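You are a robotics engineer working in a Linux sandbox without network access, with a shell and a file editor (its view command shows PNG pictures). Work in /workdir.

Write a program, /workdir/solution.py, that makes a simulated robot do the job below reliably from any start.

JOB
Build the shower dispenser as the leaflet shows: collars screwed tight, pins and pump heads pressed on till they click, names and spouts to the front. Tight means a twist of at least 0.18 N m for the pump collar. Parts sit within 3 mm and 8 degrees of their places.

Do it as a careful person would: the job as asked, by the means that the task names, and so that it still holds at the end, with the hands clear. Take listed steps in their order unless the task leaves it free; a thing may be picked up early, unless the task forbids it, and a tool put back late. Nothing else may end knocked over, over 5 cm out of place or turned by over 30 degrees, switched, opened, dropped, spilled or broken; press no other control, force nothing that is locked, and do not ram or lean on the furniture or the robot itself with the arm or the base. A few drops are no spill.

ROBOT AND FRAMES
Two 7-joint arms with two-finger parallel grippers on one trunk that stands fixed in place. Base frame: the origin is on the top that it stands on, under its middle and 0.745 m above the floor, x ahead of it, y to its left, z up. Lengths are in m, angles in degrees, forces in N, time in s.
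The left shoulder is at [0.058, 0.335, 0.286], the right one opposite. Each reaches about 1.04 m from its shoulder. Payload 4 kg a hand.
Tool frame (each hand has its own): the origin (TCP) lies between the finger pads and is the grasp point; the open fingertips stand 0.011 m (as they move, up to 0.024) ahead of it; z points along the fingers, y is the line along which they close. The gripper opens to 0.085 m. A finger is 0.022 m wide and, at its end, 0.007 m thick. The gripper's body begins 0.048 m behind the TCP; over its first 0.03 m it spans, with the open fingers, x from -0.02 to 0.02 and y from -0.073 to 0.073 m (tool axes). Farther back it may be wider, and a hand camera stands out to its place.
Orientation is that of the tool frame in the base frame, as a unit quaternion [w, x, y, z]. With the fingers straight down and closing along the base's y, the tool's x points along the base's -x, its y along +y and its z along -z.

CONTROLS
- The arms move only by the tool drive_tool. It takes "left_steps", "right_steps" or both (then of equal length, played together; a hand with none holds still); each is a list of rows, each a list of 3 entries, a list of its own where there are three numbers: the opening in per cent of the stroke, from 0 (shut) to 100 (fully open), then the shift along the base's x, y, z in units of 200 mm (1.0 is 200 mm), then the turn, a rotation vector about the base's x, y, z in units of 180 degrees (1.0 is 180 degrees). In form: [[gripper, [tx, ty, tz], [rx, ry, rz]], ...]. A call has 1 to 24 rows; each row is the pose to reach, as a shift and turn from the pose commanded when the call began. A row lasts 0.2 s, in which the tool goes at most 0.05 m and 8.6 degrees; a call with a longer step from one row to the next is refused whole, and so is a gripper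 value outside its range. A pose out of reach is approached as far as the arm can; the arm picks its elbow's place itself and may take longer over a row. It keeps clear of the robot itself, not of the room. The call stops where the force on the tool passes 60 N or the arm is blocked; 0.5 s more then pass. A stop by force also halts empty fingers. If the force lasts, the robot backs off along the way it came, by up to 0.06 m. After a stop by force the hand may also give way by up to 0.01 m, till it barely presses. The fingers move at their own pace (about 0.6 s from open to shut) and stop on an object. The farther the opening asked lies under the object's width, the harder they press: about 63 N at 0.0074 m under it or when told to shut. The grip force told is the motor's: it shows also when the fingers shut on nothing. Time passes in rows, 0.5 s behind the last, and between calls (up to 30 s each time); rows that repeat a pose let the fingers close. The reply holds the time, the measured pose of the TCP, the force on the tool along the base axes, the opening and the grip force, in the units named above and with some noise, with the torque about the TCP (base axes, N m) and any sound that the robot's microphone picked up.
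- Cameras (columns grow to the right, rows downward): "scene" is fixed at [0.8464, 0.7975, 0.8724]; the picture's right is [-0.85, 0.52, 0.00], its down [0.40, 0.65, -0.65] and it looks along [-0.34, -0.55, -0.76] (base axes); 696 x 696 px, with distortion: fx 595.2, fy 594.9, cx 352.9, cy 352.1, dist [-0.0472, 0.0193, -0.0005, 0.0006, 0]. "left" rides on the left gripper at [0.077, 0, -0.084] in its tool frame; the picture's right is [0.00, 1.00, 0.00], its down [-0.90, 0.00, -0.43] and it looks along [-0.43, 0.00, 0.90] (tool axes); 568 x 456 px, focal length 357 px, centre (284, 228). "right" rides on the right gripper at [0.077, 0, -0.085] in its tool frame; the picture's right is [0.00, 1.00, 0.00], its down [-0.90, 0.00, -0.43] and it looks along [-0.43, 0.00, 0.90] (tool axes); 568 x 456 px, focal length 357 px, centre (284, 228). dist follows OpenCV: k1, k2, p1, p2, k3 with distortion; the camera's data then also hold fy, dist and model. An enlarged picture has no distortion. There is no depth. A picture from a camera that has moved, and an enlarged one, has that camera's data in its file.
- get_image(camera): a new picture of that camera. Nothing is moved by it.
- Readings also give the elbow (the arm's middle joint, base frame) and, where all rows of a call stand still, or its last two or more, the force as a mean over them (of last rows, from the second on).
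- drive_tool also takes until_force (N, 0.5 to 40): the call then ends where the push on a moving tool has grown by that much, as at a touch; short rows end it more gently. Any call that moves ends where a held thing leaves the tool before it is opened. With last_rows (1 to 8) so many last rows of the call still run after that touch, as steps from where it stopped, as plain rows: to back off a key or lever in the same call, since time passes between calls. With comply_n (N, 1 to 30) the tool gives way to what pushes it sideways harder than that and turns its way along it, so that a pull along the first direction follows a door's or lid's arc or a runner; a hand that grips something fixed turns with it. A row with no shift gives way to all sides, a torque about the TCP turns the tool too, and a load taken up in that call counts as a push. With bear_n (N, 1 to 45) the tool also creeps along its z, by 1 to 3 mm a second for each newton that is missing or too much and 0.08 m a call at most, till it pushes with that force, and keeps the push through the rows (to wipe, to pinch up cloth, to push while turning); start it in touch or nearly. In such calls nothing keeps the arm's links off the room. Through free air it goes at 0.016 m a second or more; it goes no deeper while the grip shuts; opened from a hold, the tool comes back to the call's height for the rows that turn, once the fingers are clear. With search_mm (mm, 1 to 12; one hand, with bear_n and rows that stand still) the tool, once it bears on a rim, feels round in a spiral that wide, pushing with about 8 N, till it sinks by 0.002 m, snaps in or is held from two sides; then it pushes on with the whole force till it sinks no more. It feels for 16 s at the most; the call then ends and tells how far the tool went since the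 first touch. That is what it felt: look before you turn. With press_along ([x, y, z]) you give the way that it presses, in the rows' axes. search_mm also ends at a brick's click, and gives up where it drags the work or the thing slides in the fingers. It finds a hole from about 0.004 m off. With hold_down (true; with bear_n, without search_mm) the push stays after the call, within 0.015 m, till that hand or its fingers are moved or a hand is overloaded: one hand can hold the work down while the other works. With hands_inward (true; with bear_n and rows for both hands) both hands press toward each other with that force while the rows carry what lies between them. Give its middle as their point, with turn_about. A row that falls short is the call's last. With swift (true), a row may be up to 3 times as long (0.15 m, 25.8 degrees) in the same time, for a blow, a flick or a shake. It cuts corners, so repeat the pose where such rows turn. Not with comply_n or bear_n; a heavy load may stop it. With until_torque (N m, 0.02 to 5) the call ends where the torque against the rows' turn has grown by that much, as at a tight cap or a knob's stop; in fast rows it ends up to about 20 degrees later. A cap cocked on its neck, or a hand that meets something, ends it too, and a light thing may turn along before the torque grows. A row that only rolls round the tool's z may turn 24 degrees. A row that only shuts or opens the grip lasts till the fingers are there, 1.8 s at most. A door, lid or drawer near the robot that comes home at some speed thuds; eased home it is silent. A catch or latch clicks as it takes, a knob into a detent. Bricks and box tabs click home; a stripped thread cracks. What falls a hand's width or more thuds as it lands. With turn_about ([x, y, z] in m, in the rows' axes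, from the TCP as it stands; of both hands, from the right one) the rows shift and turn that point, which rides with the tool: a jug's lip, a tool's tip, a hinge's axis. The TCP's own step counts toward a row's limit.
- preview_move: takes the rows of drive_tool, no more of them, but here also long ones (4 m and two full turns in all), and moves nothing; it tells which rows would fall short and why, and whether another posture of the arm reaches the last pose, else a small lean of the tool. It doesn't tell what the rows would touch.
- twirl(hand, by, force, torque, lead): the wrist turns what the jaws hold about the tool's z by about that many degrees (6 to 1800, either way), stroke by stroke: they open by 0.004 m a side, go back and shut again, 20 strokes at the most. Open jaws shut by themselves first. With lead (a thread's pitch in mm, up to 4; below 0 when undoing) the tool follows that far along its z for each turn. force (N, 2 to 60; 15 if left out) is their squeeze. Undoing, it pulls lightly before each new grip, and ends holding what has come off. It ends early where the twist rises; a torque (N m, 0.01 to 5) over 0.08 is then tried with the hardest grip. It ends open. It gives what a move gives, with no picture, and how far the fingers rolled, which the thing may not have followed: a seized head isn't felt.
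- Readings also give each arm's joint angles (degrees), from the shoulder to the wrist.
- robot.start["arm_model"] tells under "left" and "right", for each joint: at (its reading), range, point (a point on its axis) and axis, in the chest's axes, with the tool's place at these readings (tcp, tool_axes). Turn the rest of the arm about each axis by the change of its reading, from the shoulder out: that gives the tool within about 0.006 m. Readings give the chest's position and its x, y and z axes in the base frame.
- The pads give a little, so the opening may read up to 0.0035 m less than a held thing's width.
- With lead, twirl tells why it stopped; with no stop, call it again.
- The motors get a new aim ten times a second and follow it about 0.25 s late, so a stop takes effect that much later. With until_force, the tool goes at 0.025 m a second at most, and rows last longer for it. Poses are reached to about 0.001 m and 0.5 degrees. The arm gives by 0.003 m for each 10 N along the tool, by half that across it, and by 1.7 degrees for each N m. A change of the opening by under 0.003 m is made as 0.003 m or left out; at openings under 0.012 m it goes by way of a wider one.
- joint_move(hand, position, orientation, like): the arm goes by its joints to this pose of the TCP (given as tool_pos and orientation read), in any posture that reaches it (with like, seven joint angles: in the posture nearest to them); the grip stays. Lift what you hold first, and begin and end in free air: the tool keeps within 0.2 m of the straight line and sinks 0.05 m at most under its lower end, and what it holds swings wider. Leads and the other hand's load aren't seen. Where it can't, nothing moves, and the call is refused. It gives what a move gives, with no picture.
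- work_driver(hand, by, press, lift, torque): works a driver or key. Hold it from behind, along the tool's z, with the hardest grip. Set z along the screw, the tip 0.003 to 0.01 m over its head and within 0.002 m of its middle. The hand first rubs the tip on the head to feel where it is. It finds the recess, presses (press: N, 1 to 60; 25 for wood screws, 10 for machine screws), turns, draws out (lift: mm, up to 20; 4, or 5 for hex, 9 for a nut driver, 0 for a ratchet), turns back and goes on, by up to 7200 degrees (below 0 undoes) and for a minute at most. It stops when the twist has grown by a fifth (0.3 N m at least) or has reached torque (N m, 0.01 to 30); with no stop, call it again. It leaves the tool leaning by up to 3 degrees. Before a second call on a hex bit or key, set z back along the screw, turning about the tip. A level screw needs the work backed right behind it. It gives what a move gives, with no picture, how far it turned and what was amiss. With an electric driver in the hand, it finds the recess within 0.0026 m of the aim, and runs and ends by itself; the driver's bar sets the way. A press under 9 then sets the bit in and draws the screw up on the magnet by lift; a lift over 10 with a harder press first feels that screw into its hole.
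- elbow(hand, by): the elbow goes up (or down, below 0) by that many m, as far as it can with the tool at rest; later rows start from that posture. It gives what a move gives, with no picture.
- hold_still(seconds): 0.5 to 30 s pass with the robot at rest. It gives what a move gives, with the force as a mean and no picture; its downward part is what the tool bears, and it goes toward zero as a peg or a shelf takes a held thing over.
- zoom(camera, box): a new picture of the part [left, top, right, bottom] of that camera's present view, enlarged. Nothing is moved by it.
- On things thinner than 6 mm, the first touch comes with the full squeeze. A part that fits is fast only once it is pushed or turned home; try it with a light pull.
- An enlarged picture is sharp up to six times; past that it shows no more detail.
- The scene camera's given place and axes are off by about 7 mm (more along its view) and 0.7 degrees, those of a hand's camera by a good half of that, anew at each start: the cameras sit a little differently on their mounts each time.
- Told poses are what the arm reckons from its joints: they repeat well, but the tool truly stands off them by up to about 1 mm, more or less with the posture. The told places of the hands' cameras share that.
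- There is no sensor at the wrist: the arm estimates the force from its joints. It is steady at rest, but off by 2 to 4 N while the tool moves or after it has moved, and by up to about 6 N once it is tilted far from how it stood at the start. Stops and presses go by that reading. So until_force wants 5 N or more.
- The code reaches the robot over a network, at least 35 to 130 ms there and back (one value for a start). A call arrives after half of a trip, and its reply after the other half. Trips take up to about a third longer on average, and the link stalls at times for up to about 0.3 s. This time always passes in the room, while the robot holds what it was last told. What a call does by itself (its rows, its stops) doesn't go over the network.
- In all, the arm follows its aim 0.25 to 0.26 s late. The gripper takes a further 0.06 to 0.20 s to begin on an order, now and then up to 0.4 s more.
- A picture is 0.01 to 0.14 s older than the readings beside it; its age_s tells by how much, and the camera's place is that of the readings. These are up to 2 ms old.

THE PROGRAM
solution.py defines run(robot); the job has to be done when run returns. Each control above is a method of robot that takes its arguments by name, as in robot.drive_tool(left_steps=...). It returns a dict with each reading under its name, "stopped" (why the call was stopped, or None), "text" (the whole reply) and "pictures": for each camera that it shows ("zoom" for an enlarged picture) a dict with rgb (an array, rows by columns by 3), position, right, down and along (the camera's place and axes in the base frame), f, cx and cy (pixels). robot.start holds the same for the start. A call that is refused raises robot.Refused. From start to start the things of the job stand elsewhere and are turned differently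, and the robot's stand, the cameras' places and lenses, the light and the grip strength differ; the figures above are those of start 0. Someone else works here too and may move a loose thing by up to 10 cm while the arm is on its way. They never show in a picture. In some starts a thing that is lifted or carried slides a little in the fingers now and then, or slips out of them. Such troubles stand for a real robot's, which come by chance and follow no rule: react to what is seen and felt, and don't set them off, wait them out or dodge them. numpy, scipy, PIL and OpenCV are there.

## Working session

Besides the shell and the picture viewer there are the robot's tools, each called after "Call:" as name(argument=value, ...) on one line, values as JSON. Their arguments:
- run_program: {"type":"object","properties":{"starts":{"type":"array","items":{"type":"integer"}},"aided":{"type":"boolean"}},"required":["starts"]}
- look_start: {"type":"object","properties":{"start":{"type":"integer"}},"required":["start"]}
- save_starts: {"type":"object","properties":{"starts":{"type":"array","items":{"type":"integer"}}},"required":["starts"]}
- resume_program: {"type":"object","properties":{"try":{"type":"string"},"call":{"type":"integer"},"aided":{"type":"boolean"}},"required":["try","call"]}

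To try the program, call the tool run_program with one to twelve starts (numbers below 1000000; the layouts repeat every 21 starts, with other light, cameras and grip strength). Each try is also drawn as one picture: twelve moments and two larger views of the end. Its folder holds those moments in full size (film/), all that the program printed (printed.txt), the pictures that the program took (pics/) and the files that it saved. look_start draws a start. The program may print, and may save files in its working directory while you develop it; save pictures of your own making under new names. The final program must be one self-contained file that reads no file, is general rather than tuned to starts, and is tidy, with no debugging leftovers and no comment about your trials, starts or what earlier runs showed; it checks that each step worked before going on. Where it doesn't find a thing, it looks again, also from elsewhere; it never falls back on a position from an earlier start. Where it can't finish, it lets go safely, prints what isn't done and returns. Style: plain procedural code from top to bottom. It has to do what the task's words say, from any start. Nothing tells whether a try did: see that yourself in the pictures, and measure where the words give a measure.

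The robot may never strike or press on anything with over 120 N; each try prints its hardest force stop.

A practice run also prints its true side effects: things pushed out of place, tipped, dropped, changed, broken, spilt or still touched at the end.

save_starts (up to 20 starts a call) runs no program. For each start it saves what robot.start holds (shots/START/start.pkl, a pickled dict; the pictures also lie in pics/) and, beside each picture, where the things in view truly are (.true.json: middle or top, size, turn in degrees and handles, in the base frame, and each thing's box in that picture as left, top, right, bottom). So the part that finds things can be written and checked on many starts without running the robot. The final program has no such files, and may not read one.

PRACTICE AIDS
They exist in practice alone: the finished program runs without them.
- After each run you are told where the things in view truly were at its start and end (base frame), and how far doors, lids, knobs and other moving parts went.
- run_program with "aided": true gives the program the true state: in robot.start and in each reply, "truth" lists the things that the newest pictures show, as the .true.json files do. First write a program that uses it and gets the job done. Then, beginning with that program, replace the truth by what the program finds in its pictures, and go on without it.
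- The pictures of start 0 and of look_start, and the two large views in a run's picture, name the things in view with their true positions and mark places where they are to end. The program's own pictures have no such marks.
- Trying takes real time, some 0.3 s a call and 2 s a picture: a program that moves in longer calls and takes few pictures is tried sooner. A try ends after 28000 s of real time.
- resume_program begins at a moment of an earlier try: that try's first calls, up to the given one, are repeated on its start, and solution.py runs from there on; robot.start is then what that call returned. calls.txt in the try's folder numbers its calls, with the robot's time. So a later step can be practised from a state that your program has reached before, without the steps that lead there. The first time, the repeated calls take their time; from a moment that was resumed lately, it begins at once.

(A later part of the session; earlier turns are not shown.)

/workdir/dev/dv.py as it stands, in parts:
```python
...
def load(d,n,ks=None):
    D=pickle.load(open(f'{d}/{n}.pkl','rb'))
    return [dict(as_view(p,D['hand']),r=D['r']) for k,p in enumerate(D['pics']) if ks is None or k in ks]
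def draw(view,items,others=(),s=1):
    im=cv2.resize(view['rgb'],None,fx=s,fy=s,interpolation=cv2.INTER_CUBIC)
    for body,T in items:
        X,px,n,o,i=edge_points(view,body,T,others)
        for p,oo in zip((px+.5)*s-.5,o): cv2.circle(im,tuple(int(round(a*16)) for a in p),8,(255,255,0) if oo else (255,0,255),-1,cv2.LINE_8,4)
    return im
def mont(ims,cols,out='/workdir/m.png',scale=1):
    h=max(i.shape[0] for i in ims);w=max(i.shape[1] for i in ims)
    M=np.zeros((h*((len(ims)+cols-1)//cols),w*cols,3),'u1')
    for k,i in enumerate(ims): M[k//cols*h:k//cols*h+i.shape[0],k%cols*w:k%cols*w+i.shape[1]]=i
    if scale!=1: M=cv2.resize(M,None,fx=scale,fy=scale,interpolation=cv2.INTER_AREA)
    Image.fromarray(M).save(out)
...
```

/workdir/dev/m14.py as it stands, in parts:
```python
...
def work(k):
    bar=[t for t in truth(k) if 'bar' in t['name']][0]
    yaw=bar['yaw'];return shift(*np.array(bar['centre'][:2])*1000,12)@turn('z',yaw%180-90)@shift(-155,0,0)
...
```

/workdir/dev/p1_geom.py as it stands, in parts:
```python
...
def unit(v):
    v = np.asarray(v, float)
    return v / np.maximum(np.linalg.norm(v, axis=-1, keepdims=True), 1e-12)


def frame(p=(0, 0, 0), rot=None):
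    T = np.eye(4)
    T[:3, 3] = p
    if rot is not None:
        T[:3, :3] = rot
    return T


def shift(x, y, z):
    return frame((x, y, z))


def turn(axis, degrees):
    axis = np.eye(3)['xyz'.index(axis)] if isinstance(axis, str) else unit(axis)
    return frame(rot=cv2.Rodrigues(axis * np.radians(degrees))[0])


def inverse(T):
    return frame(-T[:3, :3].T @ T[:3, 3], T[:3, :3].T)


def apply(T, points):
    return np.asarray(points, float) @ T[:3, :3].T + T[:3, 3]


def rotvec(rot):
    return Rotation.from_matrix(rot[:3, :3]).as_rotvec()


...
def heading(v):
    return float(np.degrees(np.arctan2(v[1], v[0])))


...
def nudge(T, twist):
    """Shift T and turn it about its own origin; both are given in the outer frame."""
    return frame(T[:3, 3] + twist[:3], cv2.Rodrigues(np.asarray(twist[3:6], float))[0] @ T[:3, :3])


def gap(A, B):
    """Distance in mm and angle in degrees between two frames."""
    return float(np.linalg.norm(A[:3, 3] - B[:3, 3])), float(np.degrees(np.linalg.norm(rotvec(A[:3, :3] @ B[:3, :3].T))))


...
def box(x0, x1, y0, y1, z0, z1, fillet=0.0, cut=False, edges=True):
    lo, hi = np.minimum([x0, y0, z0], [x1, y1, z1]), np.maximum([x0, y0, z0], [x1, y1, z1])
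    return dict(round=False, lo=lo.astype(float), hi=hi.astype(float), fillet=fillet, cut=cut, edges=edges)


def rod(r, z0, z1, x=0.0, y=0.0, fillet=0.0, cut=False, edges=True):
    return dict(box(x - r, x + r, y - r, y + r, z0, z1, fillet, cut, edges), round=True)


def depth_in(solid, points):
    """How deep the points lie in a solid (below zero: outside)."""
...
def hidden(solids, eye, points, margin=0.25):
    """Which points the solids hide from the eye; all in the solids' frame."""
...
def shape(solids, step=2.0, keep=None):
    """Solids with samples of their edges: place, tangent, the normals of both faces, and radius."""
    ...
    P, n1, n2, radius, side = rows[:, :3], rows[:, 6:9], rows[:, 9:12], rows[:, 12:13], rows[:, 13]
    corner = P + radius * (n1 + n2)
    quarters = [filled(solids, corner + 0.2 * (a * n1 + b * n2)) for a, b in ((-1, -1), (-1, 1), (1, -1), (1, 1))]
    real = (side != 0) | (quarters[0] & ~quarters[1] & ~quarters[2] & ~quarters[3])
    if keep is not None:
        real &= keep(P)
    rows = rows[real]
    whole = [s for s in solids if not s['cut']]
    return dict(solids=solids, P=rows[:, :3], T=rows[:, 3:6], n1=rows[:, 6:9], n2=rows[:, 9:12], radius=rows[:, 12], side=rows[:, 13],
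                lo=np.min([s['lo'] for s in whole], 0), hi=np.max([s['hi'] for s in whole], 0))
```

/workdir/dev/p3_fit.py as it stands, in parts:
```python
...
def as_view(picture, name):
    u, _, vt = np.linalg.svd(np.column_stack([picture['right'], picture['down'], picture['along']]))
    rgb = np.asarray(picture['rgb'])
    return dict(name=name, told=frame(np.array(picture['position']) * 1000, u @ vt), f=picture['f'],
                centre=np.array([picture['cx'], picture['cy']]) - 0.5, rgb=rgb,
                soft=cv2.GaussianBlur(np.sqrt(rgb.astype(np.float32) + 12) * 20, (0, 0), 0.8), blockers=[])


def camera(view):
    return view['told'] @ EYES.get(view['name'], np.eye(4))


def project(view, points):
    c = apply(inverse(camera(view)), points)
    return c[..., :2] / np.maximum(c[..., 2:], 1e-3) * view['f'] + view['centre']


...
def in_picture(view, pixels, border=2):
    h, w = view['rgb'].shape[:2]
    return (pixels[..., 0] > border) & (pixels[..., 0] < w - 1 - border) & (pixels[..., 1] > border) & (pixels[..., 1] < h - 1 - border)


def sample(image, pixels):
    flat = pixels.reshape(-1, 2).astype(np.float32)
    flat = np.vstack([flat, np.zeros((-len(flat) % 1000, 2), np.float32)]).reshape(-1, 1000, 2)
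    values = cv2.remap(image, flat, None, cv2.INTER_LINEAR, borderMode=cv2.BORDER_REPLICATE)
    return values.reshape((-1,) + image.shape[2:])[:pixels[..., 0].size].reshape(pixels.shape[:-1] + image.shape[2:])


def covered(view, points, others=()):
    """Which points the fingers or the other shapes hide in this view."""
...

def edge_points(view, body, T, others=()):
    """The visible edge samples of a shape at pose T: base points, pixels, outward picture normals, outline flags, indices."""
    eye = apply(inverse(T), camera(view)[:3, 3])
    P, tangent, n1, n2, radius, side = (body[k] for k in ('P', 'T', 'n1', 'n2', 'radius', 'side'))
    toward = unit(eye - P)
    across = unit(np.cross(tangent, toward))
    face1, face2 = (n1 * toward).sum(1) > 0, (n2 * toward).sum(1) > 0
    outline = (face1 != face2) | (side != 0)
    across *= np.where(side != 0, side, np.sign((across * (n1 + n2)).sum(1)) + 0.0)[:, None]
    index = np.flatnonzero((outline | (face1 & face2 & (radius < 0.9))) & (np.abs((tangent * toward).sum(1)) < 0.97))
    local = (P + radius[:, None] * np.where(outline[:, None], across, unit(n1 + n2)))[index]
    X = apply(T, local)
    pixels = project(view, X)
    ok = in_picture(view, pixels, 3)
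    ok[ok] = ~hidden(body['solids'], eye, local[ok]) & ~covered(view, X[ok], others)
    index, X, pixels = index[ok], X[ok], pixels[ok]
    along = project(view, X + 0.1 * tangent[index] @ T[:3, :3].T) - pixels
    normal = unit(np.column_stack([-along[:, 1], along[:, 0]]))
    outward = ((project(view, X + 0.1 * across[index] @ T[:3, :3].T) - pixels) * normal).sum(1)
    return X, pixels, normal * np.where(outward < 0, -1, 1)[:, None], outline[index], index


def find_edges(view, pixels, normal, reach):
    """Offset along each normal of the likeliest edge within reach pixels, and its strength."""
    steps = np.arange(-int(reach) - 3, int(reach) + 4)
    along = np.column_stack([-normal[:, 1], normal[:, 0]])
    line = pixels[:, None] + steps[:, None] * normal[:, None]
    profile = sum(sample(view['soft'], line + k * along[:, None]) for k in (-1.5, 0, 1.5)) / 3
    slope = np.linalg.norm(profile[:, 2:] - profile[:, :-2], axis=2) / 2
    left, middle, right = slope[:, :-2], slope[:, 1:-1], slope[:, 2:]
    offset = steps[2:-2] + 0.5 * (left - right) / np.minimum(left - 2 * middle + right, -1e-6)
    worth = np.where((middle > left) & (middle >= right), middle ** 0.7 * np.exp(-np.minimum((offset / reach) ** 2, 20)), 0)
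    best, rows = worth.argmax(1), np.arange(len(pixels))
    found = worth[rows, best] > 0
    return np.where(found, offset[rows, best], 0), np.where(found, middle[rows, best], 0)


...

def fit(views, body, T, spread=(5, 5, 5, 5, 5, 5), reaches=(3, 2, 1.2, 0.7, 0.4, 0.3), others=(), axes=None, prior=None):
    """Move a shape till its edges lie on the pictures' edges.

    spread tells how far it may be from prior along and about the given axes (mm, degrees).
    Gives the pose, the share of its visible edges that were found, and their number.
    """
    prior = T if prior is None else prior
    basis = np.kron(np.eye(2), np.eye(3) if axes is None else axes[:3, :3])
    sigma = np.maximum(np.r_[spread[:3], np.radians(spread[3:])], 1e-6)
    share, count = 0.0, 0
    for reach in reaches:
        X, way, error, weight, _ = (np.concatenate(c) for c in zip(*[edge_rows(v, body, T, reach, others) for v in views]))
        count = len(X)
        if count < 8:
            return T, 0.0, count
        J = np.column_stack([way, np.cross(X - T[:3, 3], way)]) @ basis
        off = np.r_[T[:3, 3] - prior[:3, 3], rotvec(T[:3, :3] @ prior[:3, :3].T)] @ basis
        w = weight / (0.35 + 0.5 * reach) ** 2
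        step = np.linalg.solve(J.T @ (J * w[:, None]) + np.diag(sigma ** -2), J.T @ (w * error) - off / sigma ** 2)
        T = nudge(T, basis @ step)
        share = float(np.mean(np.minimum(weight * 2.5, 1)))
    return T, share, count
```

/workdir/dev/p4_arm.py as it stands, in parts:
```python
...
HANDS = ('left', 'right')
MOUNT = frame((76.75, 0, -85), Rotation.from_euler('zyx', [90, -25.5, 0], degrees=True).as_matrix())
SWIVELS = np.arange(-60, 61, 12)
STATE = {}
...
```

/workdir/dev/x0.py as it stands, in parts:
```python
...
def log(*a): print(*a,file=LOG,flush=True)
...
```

View /workdir/m.png

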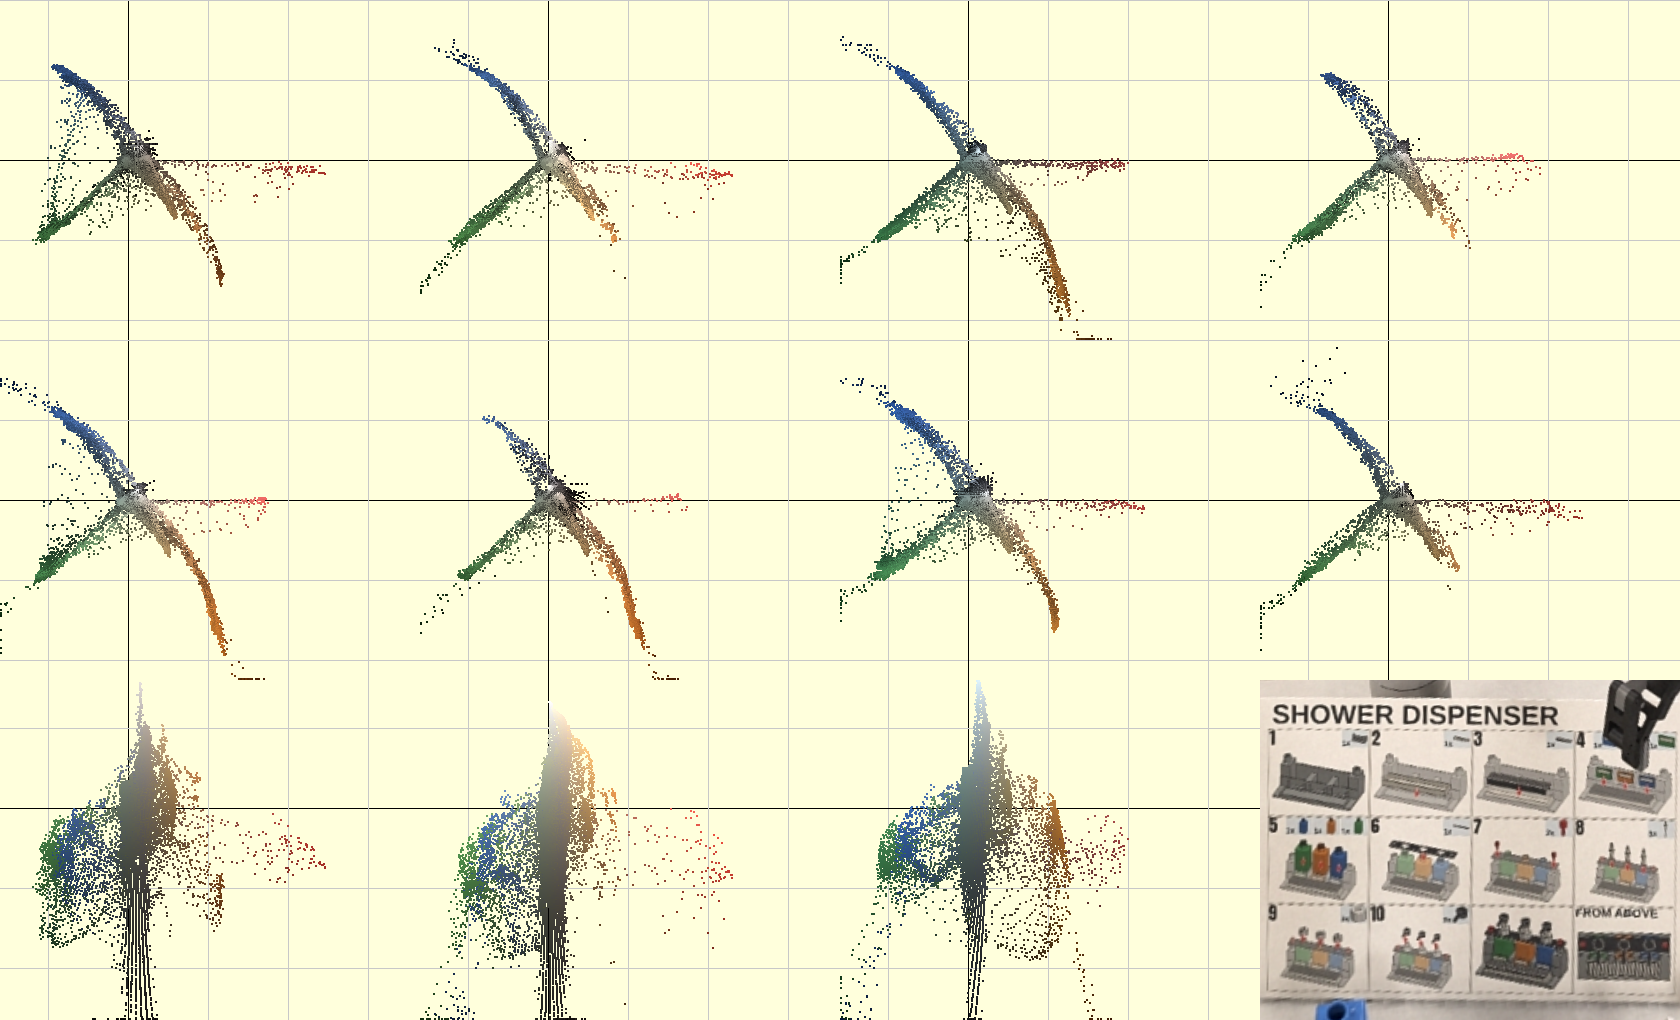

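```bash
cd /workdir; cat > dev/p2_parts.py <<'E'
# ---------------------------------------------------------------- the kit
# The work frame lies on the mat under the middle pocket: x points to the dispenser's front, y along its bar.

MAT_TOP = 12.0
POCKETS = {'green': -62.0, 'orange': 0.0, 'blue': 62.0}
SIDES = (-1, 1)
DOWN = turn('y', 180)

MAT = shape([box(-75, 215, -385, 385, -MAT_TOP, 0)], 12)
BASE = shape(
    [box(-28.8, 85.7, -111.7, 111.7, 0, 5.7), box(34.8, 85.9, -94.6, 94.6, 5.7, 11.8), box(37.2, 83.3, -91.1, 91.1, 5.7, 11.8, cut=True),
     box(23, 27, -111.7, 111.7, 5.7, 33.8), box(-28.8, -23, -111.7, 111.7, 5.7, 51.7)]
    + [s for k in SIDES for s in (box(-23, 23, k * 84.9, k * 111.7, 5.7, 69.7), rod(9.9, 69.7, 88, 0, k * 100),
                                  rod(4.5, 87, 88, 0, k * 100, cut=True), box(-23, 23, k * 23, k * 39, 5.7, 33.7))]
    + [s for k in SIDES for y in POCKETS.values() for s in (box(27, 35.7, y + k * 22.8, y + k * 25.9, 5.7, 25.8),
                                                            box(33.1, 35.7, y + k * 19.8, y + k * 22.8, 5.7, 25.8))])
STOPS = [box(x, x + 26, k * 96, k * 121, 0, 8) for x in (-38, 69) for k in SIDES]
LEAFLET = shape([box(-5, 0, -210, 210, 0, 297)]
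                + [box(-1, 0, y + 1, y + 100, z + 1, z + 86, cut=True) for y in (-202, -101, 0, 101) for z in (8, 95, 182)], 8)
LEANING = turn('y', -30)
TRUNK = [rod(55, 0, 100), box(-130, 45, -35, 35, 50, 105), rod(28, 100, 1200, -20)]


def rest(pose, holder=()):
    """A way for a part to lie: its pose over the surface, and the wooden holder under it in the part's frame."""
    return dict(pose=pose, holder=list(holder))


def kind(solids, turns, rests, step=2.0, keep=None):
    """turns tells how many turns about z leave the part the same; 0 stands for a round part."""
    body = shape(solids, step, keep)
    for way in rests:
        way['body'] = shape(solids + [s for s in way['holder'] if s['edges']], step, keep)
    return dict(body=body, turns=turns, rests=rests)


def lying(height, tilt=90, axis='y'):
    return rest(shift(0, 0, height) @ turn(axis, tilt))


UPRIGHT = np.eye(4)
PIN_TUBE = [rod(6.5, -23, 0)]
KINDS = dict(
    trough=kind([box(-22, 22, -90, 90, 0, 3)] + [s for k in SIDES for s in (box(k * 19, k * 22, -90, 90, 3, 16), box(-19, 19, k * 87, k * 90, 3, 16))],
                2, [rest(UPRIGHT), lying(16, 180), lying(22)], 3),
    grid=kind([box(-18, 18, -86, 86, 18, 20.8)] + [box(k * 15, k * 18, -86, 86, 0, 18) for k in SIDES]
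              + [box(-15.2, 15.2, y - 3.3, y + 3.3, 18, 20.8, cut=True) for y in (-80, -70, -30, 30, 70, 80)],
              2, [rest(UPRIGHT), lying(21, 180), lying(18)], 3),
    plate=kind([box(-2.5, 2.5, -22, 22, 0, 30, 0.8)], 1,
               [rest(UPRIGHT, [box(i * 2.9, i * 8, k * 11, k * 19, 0, 9, 0.6) for i in SIDES for k in SIDES]), lying(2.5), rest(UPRIGHT)], 1.2),
    bottle=kind([box(-22, 22, -22, 22, 0, 82, 2.5), rod(11, 82, 103.2), rod(7.5, 102, 103.2, cut=True)], 4, [rest(UPRIGHT), lying(22)], 2,
                lambda P: (np.hypot(P[:, 0], P[:, 1]) > 14) | (P[:, 2] > 88)),
    bar=kind([box(-17.9, 17.9, -111.9, 111.9, 0, 5.9)] + [rod(13.4, 4.9, 5.9, 0, y, cut=True) for y in POCKETS.values()]
             + [rod(4.5, 4.9, 5.9, 0, k * 100, cut=True) for k in SIDES], 2,
             [rest(shift(0, 0, 10), [box(i * 10, i * 23, k * 70, k * 95, -10, 3, edges=False) for i in SIDES for k in SIDES]), rest(UPRIGHT)], 2.5),
    pin=kind([rod(7.5, 0, 11), rod(6, 11, 12.5), rod(3, -21, 0)], 0,
             [rest(shift(0, 0, 23), PIN_TUBE), lying(7.5), lying(7.3, 102), lying(12.5, 180)], 1),
    pump=kind([rod(10.5, 0, 1.3), rod(6, 1.3, 20), rod(3.5, 20, 31, fillet=1), rod(6.5, -30, 0), rod(2, -96, -30)], 0,
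              [rest(shift(0, 0, 98), [rod(11.1, -98, 0)]), lying(10.5, 95)], 1.5),
    collar=kind([rod(14.5, 0, 19), rod(13.3, 19, 20), rod(6.4, 17, 20, cut=True)], 0, [rest(UPRIGHT), lying(20, 180), lying(14.5)], 1.2),
    head=kind([rod(12, 0, 10), rod(13, 10, 18.3, fillet=2.5), box(0, 50, -3.4, 3.4, 12.3, 16.8, 1)], 1,
              [rest(UPRIGHT), lying(18.3, 180), lying(13, 90, 'x'), lying(13, -90, 'x')], 1.2))


def kit():
    """The parts in the leaflet's order, each with its place in the work frame."""
    rows = [('drip trough', 'trough', 'white', 60.2, 0, 6), ('drip grid', 'grid', 'black', 60.2, 0, 9)]
    rows += [(c + ' name plate', 'plate', c, 30.05, y, 6) for c, y in POCKETS.items()]
    rows += [(c + ' bottle', 'bottle', c, 0, y, 6) for c, y in POCKETS.items()]
    rows += [('locking bar', 'bar', 'black', 0, 0, 88), ('first pin', 'pin', 'red', 0, -100, 94), ('second pin', 'pin', 'red', 0, 100, 94)]
    for name, colour, z in (('pump', 'white', 110), ('collar', 'chrome', 95), ('head', 'black', 132)):
        rows += [('%s of the %s bottle' % (name, c), name, colour, 0, y, z) for c, y in POCKETS.items()]
    return [dict(KINDS[k], name=name, kind=k, colour=colour, place=shift(x, y, z), pose=None, rest=None, done=False)
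            for name, k, colour, x, y, z in rows]


# ---------------------------------------------------------------- the gripper

MOUNT = frame((76.75, 0, -85), Rotation.from_euler('zyx', [90, -25.5, 0], degrees=True).as_matrix())
STROKE = 85.0


def fingertip(opening):
    """How far the fingertips stand ahead of the tool point."""
    return float(np.sqrt(57.15 ** 2 - (opening / 2 - 6) ** 2) - 33.1)


def fingers(opening):
    g, tip = opening / 2, fingertip(opening)
    return [s for k in SIDES for s in (
        box(-11, 11, k * g, k * (g + 6.7), tip - 37.5, tip), box(-7.5, 7.5, k * (g + 6.7), k * (g + 12.7), tip - 38, tip - 7),
        box(-19.5, 19.5, k * g, k * (g + 14), tip - 58, tip - 38), box(-14, 14, k * (g + 14), k * (g + 31), tip - 60, tip - 40),
        box(-19.5, 19.5, 0, k * max(g + 31, 62), -100, max(tip - 58, -48)))]


HAND = [rod(39, -170, -98), box(-55, -30, -14, 14, -122, -83), box(35, 99, -14, 14, -122, -83), box(35, 79, -47, 47, -168, -139)]


def pads(opening):
    """The finger pads without their rounded corners and their hidden backs."""
    g, tip = opening / 2 + 0.05, fingertip(opening)
    return shape([box(-11, 11, k * g, k * (g + 6.6), tip - 37.5, tip) for k in SIDES], 1.0,
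                 lambda P: ~((P[:, 2] > tip - 4) & (np.abs(P[:, 0]) > 7)) & ~((np.abs(P[:, 1]) > g + 2) & (P[:, 0] < 10) & (P[:, 2] < tip - 1)))
E
python - <<'E'
s=open('/workdir/dev/p4_arm.py').read()
s=s.replace("MOUNT = frame((76.75, 0, -85), Rotation.from_euler('zyx', [90, -25.5, 0], degrees=True).as_matrix())\n","")
open('/workdir/dev/p4_arm.py','w').write(s)
s=open('/workdir/dev/p3_fit.py').read()
a=s.index('def edge_points');b=s.index('def find_edges')
s=s[:a]+'''def seen_edges(body, eye, every=1):
    """The edge samples that a shape turns to the eye: points, tangents, outward ways and outline flags, in its own frame."""
    P, tangent, n1, n2, radius, side = (body[k][::every] for k in ('P', 'T', 'n1', 'n2', 'radius', 'side'))
    toward = unit(eye - P)
    across = unit(np.cross(tangent, toward))
    face1, face2 = (n1 * toward).sum(1) > 0, (n2 * toward).sum(1) > 0
    outline = (face1 != face2) | (side != 0)
    across *= np.where(side != 0, side, np.sign((across * (n1 + n2)).sum(1)) + 0.0)[:, None]
    ok = (outline | (face1 & face2 & (radius < 0.9))) & (np.abs((tangent * toward).sum(1)) < 0.97)
    points = P + radius[:, None] * np.where(outline[:, None], across, unit(n1 + n2))
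    ok[ok] = ~hidden(body['solids'], eye, points[ok])
    return points[ok], tangent[ok], across[ok], outline[ok], np.flatnonzero(ok)


def edge_points(view, body, T, others=()):
    """The visible edge samples of a shape at pose T: points, pixels, outward picture normals and outline flags."""
    local, tangent, across, outline, index = seen_edges(body, apply(inverse(T), camera(view)[:3, 3]))
    X = apply(T, local)
    pixels = project(view, X)
    ok = in_picture(view, pixels, 3)
    ok[ok] = ~covered(view, X[ok], others)
    X, pixels = X[ok], pixels[ok]
    along = project(view, X + 0.1 * tangent[ok] @ T[:3, :3].T) - pixels
    normal = unit(np.column_stack([-along[:, 1], along[:, 0]]))
    outward = ((project(view, X + 0.1 * across[ok] @ T[:3, :3].T) - pixels) * normal).sum(1)
    return X, pixels, normal * np.where(outward < 0, -1, 1)[:, None], outline[ok], index[ok]


'''+s[b:]
s=s.replace('''def fit(views, body, T, spread''','''def fit(pairs, T, spread''').replace("for v in views]))","for v, body in pairs]))").replace('''"""Move a shape till its edges lie on the pictures' edges.
''','''"""Move shapes together till their edges lie on the edges in the views that they are paired with.
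''')
open('/workdir/dev/p3_fit.py','w').write(s)
E
cat > dev/p3b_search.py <<'E'
# ---------------------------------------------------------------- searching pictures

def ramp(value, low, high):
    return np.clip((value - low) / (high - low), 0, 1)


def likeness(view, colour):
    """For each pixel, how much it looks like the colour, from 0 to 1."""
    if colour not in view:
        R, G, B = np.log(cv2.GaussianBlur(view['rgb'].astype(np.float32), (0, 0), 0.7) + 6).transpose(2, 0, 1)
        light, tint = (R + G + B) / 3, G - (R + B) / 2
        plain = 1 - ramp(np.maximum(np.abs(R - B - 0.1), 2 * np.abs(tint)), 0.35, 0.55)
        view[colour] = dict(
            green=lambda: ramp(np.minimum(G - R, G - B), 0.14, 0.32),
            blue=lambda: ramp(np.minimum(B - R - 0.1, B - G + 0.05), 0.1, 0.3),
            orange=lambda: ramp(np.minimum(R - G, G - B), 0.2, 0.42),
            wood=lambda: ramp(np.minimum(R - G + 0.05, G - B), 0.16, 0.28),
            red=lambda: ramp(np.minimum(R + B - 2 * G, R - G - 0.1), 0.15, 0.4),
            black=lambda: plain * ramp(np.percentile(light[::4, ::4], 65) - light, 0.2, 0.6),
            white=lambda: plain * ramp(light - np.percentile(light[::4, ::4], 25), 0.05, 0.3),
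            mat=lambda: plain * ramp(cv2.GaussianBlur(tint, (0, 0), 2) - np.median(tint), 0.02, 0.05),
            chrome=lambda: plain, paper=lambda: plain)[colour]().astype(np.float32)
    return view[colour]


OUTLINED = ('green', 'blue', 'orange', 'wood', 'red', 'black', 'mat')


def evidence(view, colour, pixels):
    """Maps over a grid of pixels: for 16 outward ways of an outline, then for 8 ways of an inner edge."""
    spacing = np.linalg.norm(np.diff(pixels[len(pixels) // 2], axis=0), axis=1)[len(pixels) // 2]
    h, w = view['rgb'].shape[:2]
    lo = np.clip(pixels.reshape(-1, 2).min(0).astype(int) - 8, 0, [w - 2, h - 2])
    hi = np.clip(pixels.reshape(-1, 2).max(0).astype(int) + 8, lo + 2, [w, h])
    crop = np.dstack([view['soft'][lo[1]:hi[1], lo[0]:hi[0]], likeness(view, colour)[lo[1]:hi[1], lo[0]:hi[0]]])
    flat = sample(cv2.GaussianBlur(crop, (0, 0), float(np.clip(0.4 * spacing, 0.1, 8))), pixels - lo)
    gx, gy = (cv2.Sobel(flat, cv2.CV_32F, 1 - k, k, scale=1 / 8) for k in (0, 1))
    xx, xy, yy = ((a[..., :3] * b[..., :3]).sum(2) for a, b in ((gx, gx), (gx, gy), (gy, gy)))
    maps = np.zeros((24,) + xx.shape, np.float32)
    for k in range(8):
        c, s = float(np.cos(k * np.pi / 8)), float(np.sin(k * np.pi / 8))
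        power = np.maximum(c * c * xx + 2 * c * s * xy + s * s * yy, 0)
        edge = ramp(np.sqrt(power) - 1.3 * np.sqrt(np.maximum(xx + yy - power, 0)), 1, 9)
        maps[16 + k] = maps[k] = maps[8 + k] = edge
        if colour in OUTLINED:
            fall = -3.5 * (c * gx[..., 3] + s * gy[..., 3])
            maps[k], maps[8 + k] = (0.5 * edge + 0.5 * np.clip(sign * fall, 0, 1) for sign in (1, -1))
    maps = np.array([0.6 * cv2.blur(cv2.dilate(m, np.ones((3, 3))), (3, 3)) + 0.4 * m for m in maps])
    maps[:, ~in_picture(view, pixels)] = 0.15
    return maps, flat[..., 3]


def search(view, body, colour, pose, yaws, centre, radius, others=()):
    """The best place within radius of centre for a shape that lies as in pose and is turned by one of yaws: (score, pose)."""
    size = float(np.linalg.norm(body['hi'] - body['lo']))
    step, eye = max(size / 55, 1.0), camera(view)[:3, 3]
    middle = apply(pose, (body['lo'] + body['hi']) / 2)
    n = int((radius * 1.3 + size * 0.8) / step) + 3
    x, y = np.meshgrid(centre[0] + step * np.arange(-n, n + 1), centre[1] + step * np.arange(-n, n + 1))
    places = np.stack([x, y, np.full(x.shape, middle[2])], -1)
    pixels = project(view, places)
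    like = cv2.dilate(sample(likeness(view, colour), pixels) * in_picture(view, pixels), np.ones((9, 9)))
    free = (np.maximum(np.abs(x - centre[0]), np.abs(y - centre[1])) <= radius) & (like > 0.6) & in_picture(view, pixels)
    free[free] = ~covered(view, places[free], others)
    if not free.any():
        return 0.0, None
    maps, _ = evidence(view, colour, pixels)
    offsets = ((places[free, :2] - centre[:2]) / step).astype(np.float32)
    best = 0.0, None
    for yaw in yaws:
        T = shift(centre[0], centre[1], 0) @ turn('z', yaw) @ shift(-middle[0], -middle[1], 0) @ pose
        local, tangent, across, outline, _ = seen_edges(body, apply(inverse(T), eye), len(body['P']) // 330 + 1)
        X = apply(T, np.stack([local, local + 0.1 * tangent, local + 0.1 * across]))
        stretch = (eye[2] - middle[2]) / np.maximum(eye[2] - X[..., 2:], 1)
        at, ahead, beside = eye[:2] + stretch * (X[..., :2] - eye[:2])
        normal = (ahead - at)[:, ::-1] * [-1, 1]
        normal *= np.sign(((beside - at) * normal).sum(1))[:, None]
        way = np.round(np.arctan2(normal[:, 1], normal[:, 0]) * 8 / np.pi).astype(np.int32) % 16
        cells = ((at - centre[:2]) / step + n + 0.5).astype(np.float32)[:, :, None] + stretch[0].astype(np.float32)[:, :, None] * offsets.T
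        cells = np.clip(cells, 0, 2 * n).astype(np.int32)
        index = (np.where(outline, way, 16 + way % 8)[:, None] * (2 * n + 1) + cells[:, 1]) * (2 * n + 1) + cells[:, 0]
        weight = np.where(outline, 1.0, 0.6).astype(np.float32)
        score = weight @ maps.take(index) / max(weight.sum(), 1)
        if score.max() > best[0]:
            best = float(score.max()), shift(*offsets[score.argmax()] * step, 0) @ T
    return best


def agreement(view, body, colour, T, others=()):
    """How well a shape at T agrees with a view, from 0 to 1, and what share of its edges the view shows."""
    X, pixels, normal, outline, _ = edge_points(view, body, T, others)
    eye = camera(view)[:3, 3]
    shown = len(X) / max(len(seen_edges(body, apply(inverse(T), eye))[0]), 1)
    if len(X) < 10:
        return 0.0, shown
    scale = view['f'] / np.median(np.linalg.norm(X - eye, axis=1))
    along = normal[:, ::-1] * [-1, 1]

    def slope(at, way):
        return np.linalg.norm(sum(sample(view['soft'], at + way + k * along) - sample(view['soft'], at - way + k * along) for k in (-1, 1)), axis=1) / 4

    slack = max(0.4 * scale, 0.7)
    spots = [pixels + k * slack * normal for k in (-1, -0.5, 0, 0.5, 1)]
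    edge = ramp(np.max([slope(at, normal) - 1.3 * slope(at, along) for at in spots], 0), 1, 5)
    score = np.average(edge, weights=np.where(outline, 1, 0.5))
    if colour in OUTLINED and outline.any():
        inside, outside = (sample(likeness(view, colour), pixels[outline] + k * max(1.2 * scale, 1.8) * normal[outline]).mean() for k in SIDES)
        score *= ramp(inside, 0.05, 0.45) * (1 - 0.5 * ramp(outside - inside, -0.3, 0))
    return float(score), shown
E
cat > dev/t1.py <<'E'
__name__='x';exec(open('/workdir/dev/m14.py').read())
def uv(k):
    p=pickle.load(open(f'shots/{k}/start.pkl','rb'))['pictures']['scene']
    K=np.array([[p['f'],0,p['cx']-.5],[0,p.get('fy',p['f']),p['cy']-.5],[0,0,1]]);K2=K.copy();K2[1,1]=p['f']
    return as_view(dict(p,rgb=cv2.undistort(p['rgb'],K,np.array(p['dist'],float),None,K2)),'scene')
ims=[]
for k in range(24):
    v=uv(k);W=work(k);t=time.time()
    s,M=search(v,MAT,'mat',shift(0,0,12),range(0,180,3),np.array([400,0.]),500);t1=time.time()-t
    M=fit([(v,MAT)],M,(30,30,0,0,0,5),(15,10,6,4,3))[0]
    c=apply(M,[70,0,0]);R=[]
    for f in (0,180):
        T=shift(*c)@turn('z',heading(M[:,0])+f)@shift(-70,0,0)
        s2,B=search(v,BASE,'paper',shift(0,0,12),heading(T[:,0])+np.array([-4,0,4]),apply(T,[28,0,0]),40);R.append((s2,B))
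    B=max(R,key=lambda r:r[0])[1];B=fit([(v,BASE)],B,(9,9,0,0,0,3),(4,3,2,2,1.5))[0]
    s3,L=search(v,LEAFLET,'paper',LEANING,heading(B[:,0])+np.arange(-24,25,2),apply(B,[-190,0,0]),120)
    L=fit([(v,LEAFLET)],L,(20,20,0,0,0,5),(10,7,5,4,3))[0]
    print(k,'%.2f %.1fs %.1fs'%(s,t1,time.time()-t),[round(r[0],2) for r in R],six(inverse(W)@B)[[0,1,5]],'%.2f'%agreement(v,BASE,'paper',B)[0],(inverse(B)@c.tolist().__add__([1]))[:2],'leaf %.2f %.2f'%(s3,agreement(v,LEAFLET,'paper',L)[0]),six(inverse(B)@L)[[0,1,5]])
    if k in(0,2,5,11,16,20): ims.append(draw(v,[(MAT,M),(BASE,B),(LEAFLET,L)]))
mont(ims,3,scale=.85)
E
python dev/t1.py
```

```text
0 0.92 0.2s 0.3s [0.79, 0.66] [-9.64  4.71 -0.3 ] 0.85 [65.76  5.24] leaf 0.90 0.90 [-102.69  -24.81   -0.09]
1 0.95 0.2s 0.3s [0.8, 0.63] [-16.46   1.17   0.34] 0.89 [65.63 -6.19] leaf 0.87 0.74 [-132.23   14.5    -2.61]
2 0.91 0.2s 0.3s [0.71, 0.78] [  3.34 -17.38   0.19] 0.84 [66.96  3.6 ] leaf 0.77 0.44 [-83.89  47.49   0.16]
3 0.96 0.2s 0.3s [0.79, 0.65] [24.28 -8.06  0.21] 0.87 [66.51  3.41] leaf 0.87 0.73 [-125.97   39.57   -5.15]
4 0.94 0.2s 0.3s [0.66, 0.81] [-2.98  2.12  0.21] 0.90 [65.21 -1.7 ] leaf 0.86 0.79 [-158.29   -6.39   -1.19]
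5 0.86 0.2s 0.3s [0.61, 0.64] [-1.45 65.04  0.39] 0.55 [ 70.41 -48.18] leaf 0.82 0.60 [-106.03  -53.72    4.02]
6 0.91 0.2s 0.3s [0.67, 0.62] [ 157.3    -2.95 -179.14] 0.46 [97.08 -6.95] leaf 0.65 0.54 [35.02 -5.51 -0.95]
7 0.94 0.2s 0.3s [0.81, 0.66] [-0.08 -2.03  0.56] 0.90 [66.25  5.26] leaf 0.83 0.96 [-151.35   36.35   -4.93]
8 0.92 0.2s 0.3s [0.65, 0.8] [-12.92  10.42   0.03] 0.85 [69.08  8.46] leaf 0.80 0.39 [-204.39   68.55   -0.2 ]
9 0.93 0.2s 0.4s [0.68, 0.81] [-7.44  1.77 -0.22] 0.86 [ 65.5  -10.73] leaf 0.75 0.66 [-139.21   -0.86   -0.16]
10 0.94 0.2s 0.3s [0.66, 0.83] [9.86 0.32 0.14] 0.89 [70.39 -7.  ] leaf 0.87 0.71 [-157.9   -32.68   -0.15]
11 0.90 0.2s 0.3s [0.64, 0.75] [6.55 1.82 0.87] 0.85 [67.15  5.68] leaf 0.82 0.60 [-100.95  -21.24   -4.73]
12 0.94 0.2s 0.3s [0.64, 0.81] [ 6.53 11.07 -0.82] 0.87 [64.01  0.34] leaf 0.90 0.91 [-155.3    43.68    6.47]
13 0.92 0.2s 0.3s [0.65, 0.79] [ 4.15 -0.25  0.47] 0.88 [66.92 -3.33] leaf 0.86 0.63 [-95.4  -35.9   -1.28]
14 0.95 0.2s 0.4s [0.82, 0.6] [ 5.79  6.86 -0.26] 0.89 [65.09  3.66] leaf 0.91 0.98 [-148.63   44.89    0.01]
15 0.94 0.2s 0.3s [0.83, 0.69] [ 9.04  3.14 -0.12] 0.91 [69.08 -6.61] leaf 0.88 0.83 [-134.45   70.24   -1.2 ]
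16 0.90 0.2s 0.4s [0.66, 0.78] [19.89 11.37 -0.13] 0.87 [64.97  0.94] leaf 0.75 0.44 [-79.43 -10.29   6.09]
17 0.93 0.2s 0.3s [0.82, 0.67] [-4.37 -2.4   0.02] 0.83 [66.08  2.99] leaf 0.76 0.65 [-150.68   79.55    4.  ]
18 0.93 0.2s 0.3s [0.83, 0.65] [ 0.58  6.73 -0.53] 0.91 [65.07  4.75] leaf 0.88 0.91 [-123.85   65.91    1.87]
19 0.89 0.2s 0.3s [0.65, 0.79] [10.18  4.29  0.3 ] 0.85 [70.29 -6.62] leaf 0.78 0.53 [-92.74  49.48   2.19]
20 0.92 0.2s 0.3s [0.65, 0.78] [-4.42  6.3   0.3 ] 0.89 [63.91 -8.09] leaf 0.76 0.82 [-119.7   -59.45    0.41]
21 0.93 0.2s 0.3s [0.79, 0.63] [3.12 4.44 0.34] 0.83 [65.88  3.99] leaf 0.86 0.95 [-98.68 -16.43   0.66]
22 0.94 0.2s 0.3s [0.81, 0.72] [-7.8  -7.28 -0.39] 0.88 [64.61  6.74] leaf 0.89 0.67 [-132.64    8.     -2.17]
23 0.90 0.2s 0.3s [0.74, 0.82] [ 5.84 -4.59  0.05] 0.87 [65.45 -7.98] leaf 0.78 0.68 [-135.1    59.96   -1.04]
```

```bash
cd /workdir; python - <<'E'
import pickle
for g in (100,75,50,25,0):
    D=pickle.load(open(f'runs/008_start21/fing{g}.pkl','rb'));print(g,D['r']['left_gripper_width'],end='; ')
print({k:v for k,v in D['pics'][1].items() if k!='rgb'})
E
ls runs/010_start0/pics | head -8; cat runs/010_start0/pics/$(ls runs/010_start0/pics | grep json | head -1); head -5 runs/010_start0/calls.txt; du -sh runs; df -h . | tail -1
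python - <<'E'
s=open('/workdir/dev/p2_parts.py').read()
a=s.index('def kind(');b=s.index('def lying')
s=s[:a]+'''def kind(solids, core, turns, rests, grips, step, keep=None, **facts):
    """core is a point in the part's bulk; turns tells how many turns about z leave it the same, 0 for a round part.

    A grip is a point between the pads, the heading of the closing line, the width, and how far the fingertips reach past the point.
    Among the facts: entry is how far over its place the part begins to be guided, drop how far over it it may be let go,
    and lean how far the tool may lean as it puts the part in.
    """
    body = shape(solids, step, keep)
    for way in rests:
        way['body'] = both = shape(solids + [s for s in way['holder'] if s['edges']], step, keep)
        both.update(core=np.array(core, float), own=np.max([depth_in(s, both['P']) for s in solids], 0) > -0.05)
    return dict(facts, body=body, core=np.array(core, float), turns=turns, rests=rests, grips=grips)


'''+s[b:]
a=s.index('UPRIGHT = ');b=s.index('def kit')
s=s[:a]+'''UPRIGHT = np.eye(4)
ALL_ROUND = range(0, 180, 30)
PIN_TUBE = [rod(6.5, -23, 0)]
KINDS = dict(
    trough=kind([box(-22, 22, -90, 90, 0, 3)]
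                + [s for k in SIDES for s in (box(k * 19, k * 22, -90, 90, 3, 16), box(-19, 19, k * 87, k * 90, 3, 16))],
                (0, 0, 8), 2, [rest(UPRIGHT), lying(16, 180), lying(22)],
                [((k * 20.5, y, 12), 90, 3, 4) for y in (12, -12, 35, -35, 60, -60) for k in SIDES], 3, entry=6, drop=3, lean=16),
    grid=kind([box(-18, 18, -86, 86, 18, 20.8)] + [box(k * 15, k * 18, -86, 86, 0, 18) for k in SIDES]
              + [box(-15.2, 15.2, y - 3.3, y + 3.3, 18, 20.8, cut=True) for y in (-80, -70, -60, -30, 30, 60, 70, 80)],
              (0, 0, 15), 2, [rest(UPRIGHT), lying(21, 180), lying(18)],
              [((0, y, 16), 90, 36, 4) for y in (0, 20, -20, 42, -42, 62, -62)], 3, entry=13, drop=9, lean=16),
    plate=kind([box(-2.5, 2.5, -22, 22, 0, 30, 0.8)], (0, 0, 18), 1,
               [rest(UPRIGHT, [box(i * 2.9, i * 8, k * 11, k * 19, 0, 9, 0.6) for i in SIDES for k in SIDES]), lying(2.5), rest(UPRIGHT)],
               [((0, 0, 25), 90, 5, 4), ((0, 0, 24), 0, 44, 4)], 1.2, entry=20, drop=14, lean=76),
    bottle=kind([box(-22, 22, -22, 22, 0, 82, 2.5), rod(11, 82, 103.2), rod(7.5, 102, 103.2, cut=True)], (0, 0, 45), 4, [rest(UPRIGHT), lying(22)],
                [((0, 0, z), yaw, 44, 12) for z in (68, 52) for yaw in (0, 90)], 2, lambda P: (np.hypot(P[:, 0], P[:, 1]) > 14) | (P[:, 2] > 88),
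                entry=64, drop=3, lean=16),
    bar=kind([box(-17.9, 17.9, -111.9, 111.9, 0, 5.9)] + [rod(13.4, 4.9, 5.9, 0, y, cut=True) for y in POCKETS.values()]
             + [rod(4.5, 4.9, 5.9, 0, k * 100, cut=True) for k in SIDES], (0, 0, 3), 2,
             [rest(shift(0, 0, 10), [box(i * 10, i * 23, k * 70, k * 95, -10, 3, edges=False) for i in SIDES for k in SIDES]), rest(UPRIGHT)],
             [((0, y, 3), 90, 36, 3.5) for y in (0, 31, -31)], 2.5, entry=22, drop=4, lean=16),
    pin=kind([rod(7.5, 0, 11), rod(6, 11, 12.5), rod(3, -21, 0)], (0, 0, 6), 0,
             [rest(shift(0, 0, 23), PIN_TUBE), lying(7.5), lying(7.3, 102), lying(12.5, 180)],
             [((0, 0, 6), yaw, 15, 4.5) for yaw in ALL_ROUND], 1, entry=21, drop=8, lean=61),
    pump=kind([rod(10.5, 0, 1.3), rod(6, 1.3, 20), rod(3.5, 20, 31, fillet=1), rod(6.5, -30, 0), rod(2, -96, -30)], (0, 0, 10), 0,
              [rest(shift(0, 0, 98), [rod(11.1, -98, 0)]), lying(10.5, 95)],
              [((0, 0, 12), yaw, 12, 8) for yaw in ALL_ROUND], 1.5, entry=96, drop=12, lean=61),
    collar=kind([rod(14.5, 0, 19), rod(13.3, 19, 20), rod(6.4, 17, 20, cut=True)], (0, 0, 12), 0, [rest(UPRIGHT), lying(20, 180), lying(14.5)],
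                [((0, 0, 11), yaw, 29, 7) for yaw in ALL_ROUND], 1.2, entry=46, drop=18, lean=61),
    head=kind([rod(12, 0, 10), rod(13, 10, 18.3, fillet=2.5), box(0, 50, -3.4, 3.4, 12.3, 16.8, 1)], (0, 0, 11), 1,
              [rest(UPRIGHT), lying(18.3, 180), lying(13, 90, 'x'), lying(13, -90, 'x')],
              [((0, 0, 11), yaw, 26, 7) for yaw in (0, 30, -30)], 1.2, entry=9, drop=4, lean=61))


'''+s[b:]
s=s.replace("place=shift(x, y, z), pose=None, rest=None, done=False)","place=shift(x, y, z), pose=None, rest=None, holder=None, done=False)")
open('/workdir/dev/p2_parts.py','w').write(s)
s=open('/workdir/dev/p1_geom.py').read()
a=s.index("    return dict(solids=solids, P=rows")
s=s[:a]+'''    lo, hi = np.min([s['lo'] for s in whole], 0), np.max([s['hi'] for s in whole], 0)
    return dict(solids=solids, P=rows[:, :3], T=rows[:, 3:6], n1=rows[:, 6:9], n2=rows[:, 9:12], radius=rows[:, 12], side=rows[:, 13],
                own=np.ones(len(rows), bool), lo=lo, hi=hi, core=(lo + hi) / 2)


def skin(solids, step):
    """Points all over the faces of the solids."""
    points = []
    for s in solids:
        if not s['cut']:
            half = (s['hi'] - s['lo']) / 2
            u = np.stack(np.meshgrid(*[np.linspace(-1, 1, int(2 * h / step) + 2) for h in half]), -1).reshape(-1, 3)
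            u = u[np.abs(u).max(1) == 1]
            if s['round']:
                u[:, :2] = unit(u[:, :2]) * np.abs(u[:, :2]).max(1, keepdims=True)
            points.append(s['lo'] + half * (1 + u))
    return np.vstack(points)
'''
s=s.replace('''def gap(A, B):''','''def between(A, B, share):
    return nudge(A, share * np.r_[B[:3, 3] - A[:3, 3], rotvec(B[:3, :3] @ A[:3, :3].T)])


def raised(T, height):
    return shift(0, 0, height) @ T


def gap(A, B):''')
open('/workdir/dev/p1_geom.py','w').write(s)
s=open('/workdir/dev/p3_fit.py').read()
s=s.replace("across[ok], outline[ok], np.flatnonzero(ok)","across[ok], (outline & body['own'][::every])[ok], np.flatnonzero(ok)")
open('/workdir/dev/p3_fit.py','w').write(s)
s=open('/workdir/dev/p3b_search.py').read()
s=s.replace("middle = apply(pose, (body['lo'] + body['hi']) / 2)","middle = apply(pose, body['core'])")
s=s.replace("n = int((radius * 1.3 + size * 0.8) / step) + 3","n = int((radius * 1.2 + 1.3 * np.linalg.norm(body['P'] - body['core'], axis=1).max()) / step) + 3")
s=s.replace("""        view[colour] = dict(""","""        usual = np.percentile(light[::8, ::8][view['mat']] if np.mean(view['mat']) > 0.05 else light, 55)
        view['like'][colour] = dict(""").replace("np.percentile(light[::4, ::4], 65) - light, 0.2, 0.6","usual - light, 0.15, 0.5").replace("light - np.percentile(light[::4, ::4], 25), 0.05, 0.3","light - usual, -0.1, 0.15").replace("if colour not in view:","if colour not in view['like']:").replace("return view[colour]","return view['like'][colour]")
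open('/workdir/dev/p3b_search.py','w').write(s)
s=open('/workdir/dev/p3_fit.py').read()
s=s.replace("blockers=[])","blockers=[], like={}, mat=False)")
open('/workdir/dev/p3_fit.py','w').write(s)
E
```

```text
100 0.0851; 75 0.0645; 50 0.0425; 25 0.0211; 0 0.0; {'position': array([0.5613, 0.8259, 0.2847]), 'right': array([ 9.854e-01, -1.705e-01,  2.000e-04]), 'down': array([-0.154 , -0.8901,  0.429 ]), 'along': array([-0.0729, -0.4227, -0.9034]), 'f': 830.5, 'cx': 567.8, 'cy': -27.9, 'age_s': 0.022}
000_left.json
000_left.png
000_right.json
000_right.png
000_scene.json
000_scene.png
008_scene.json
008_scene.png
{"position": [0.3197, 0.5915, 0.4262], "right": [0.0001, 1.0, -0.001], "down": [0.9026, 0.0004, 0.4304], "along": [0.4304, -0.001, -0.9026], "f": 357.0, "cx": 284.0, "cy": 228.0, "age_s": 0.035}1 13.1 s joint_move
2 14.2 s hold_still
3 23.4 s joint_move
4 24.5 s hold_still
5 25.9 s drive_tool
384M	runs
/dev/vda        252G  1.9G   80G   3% /
```

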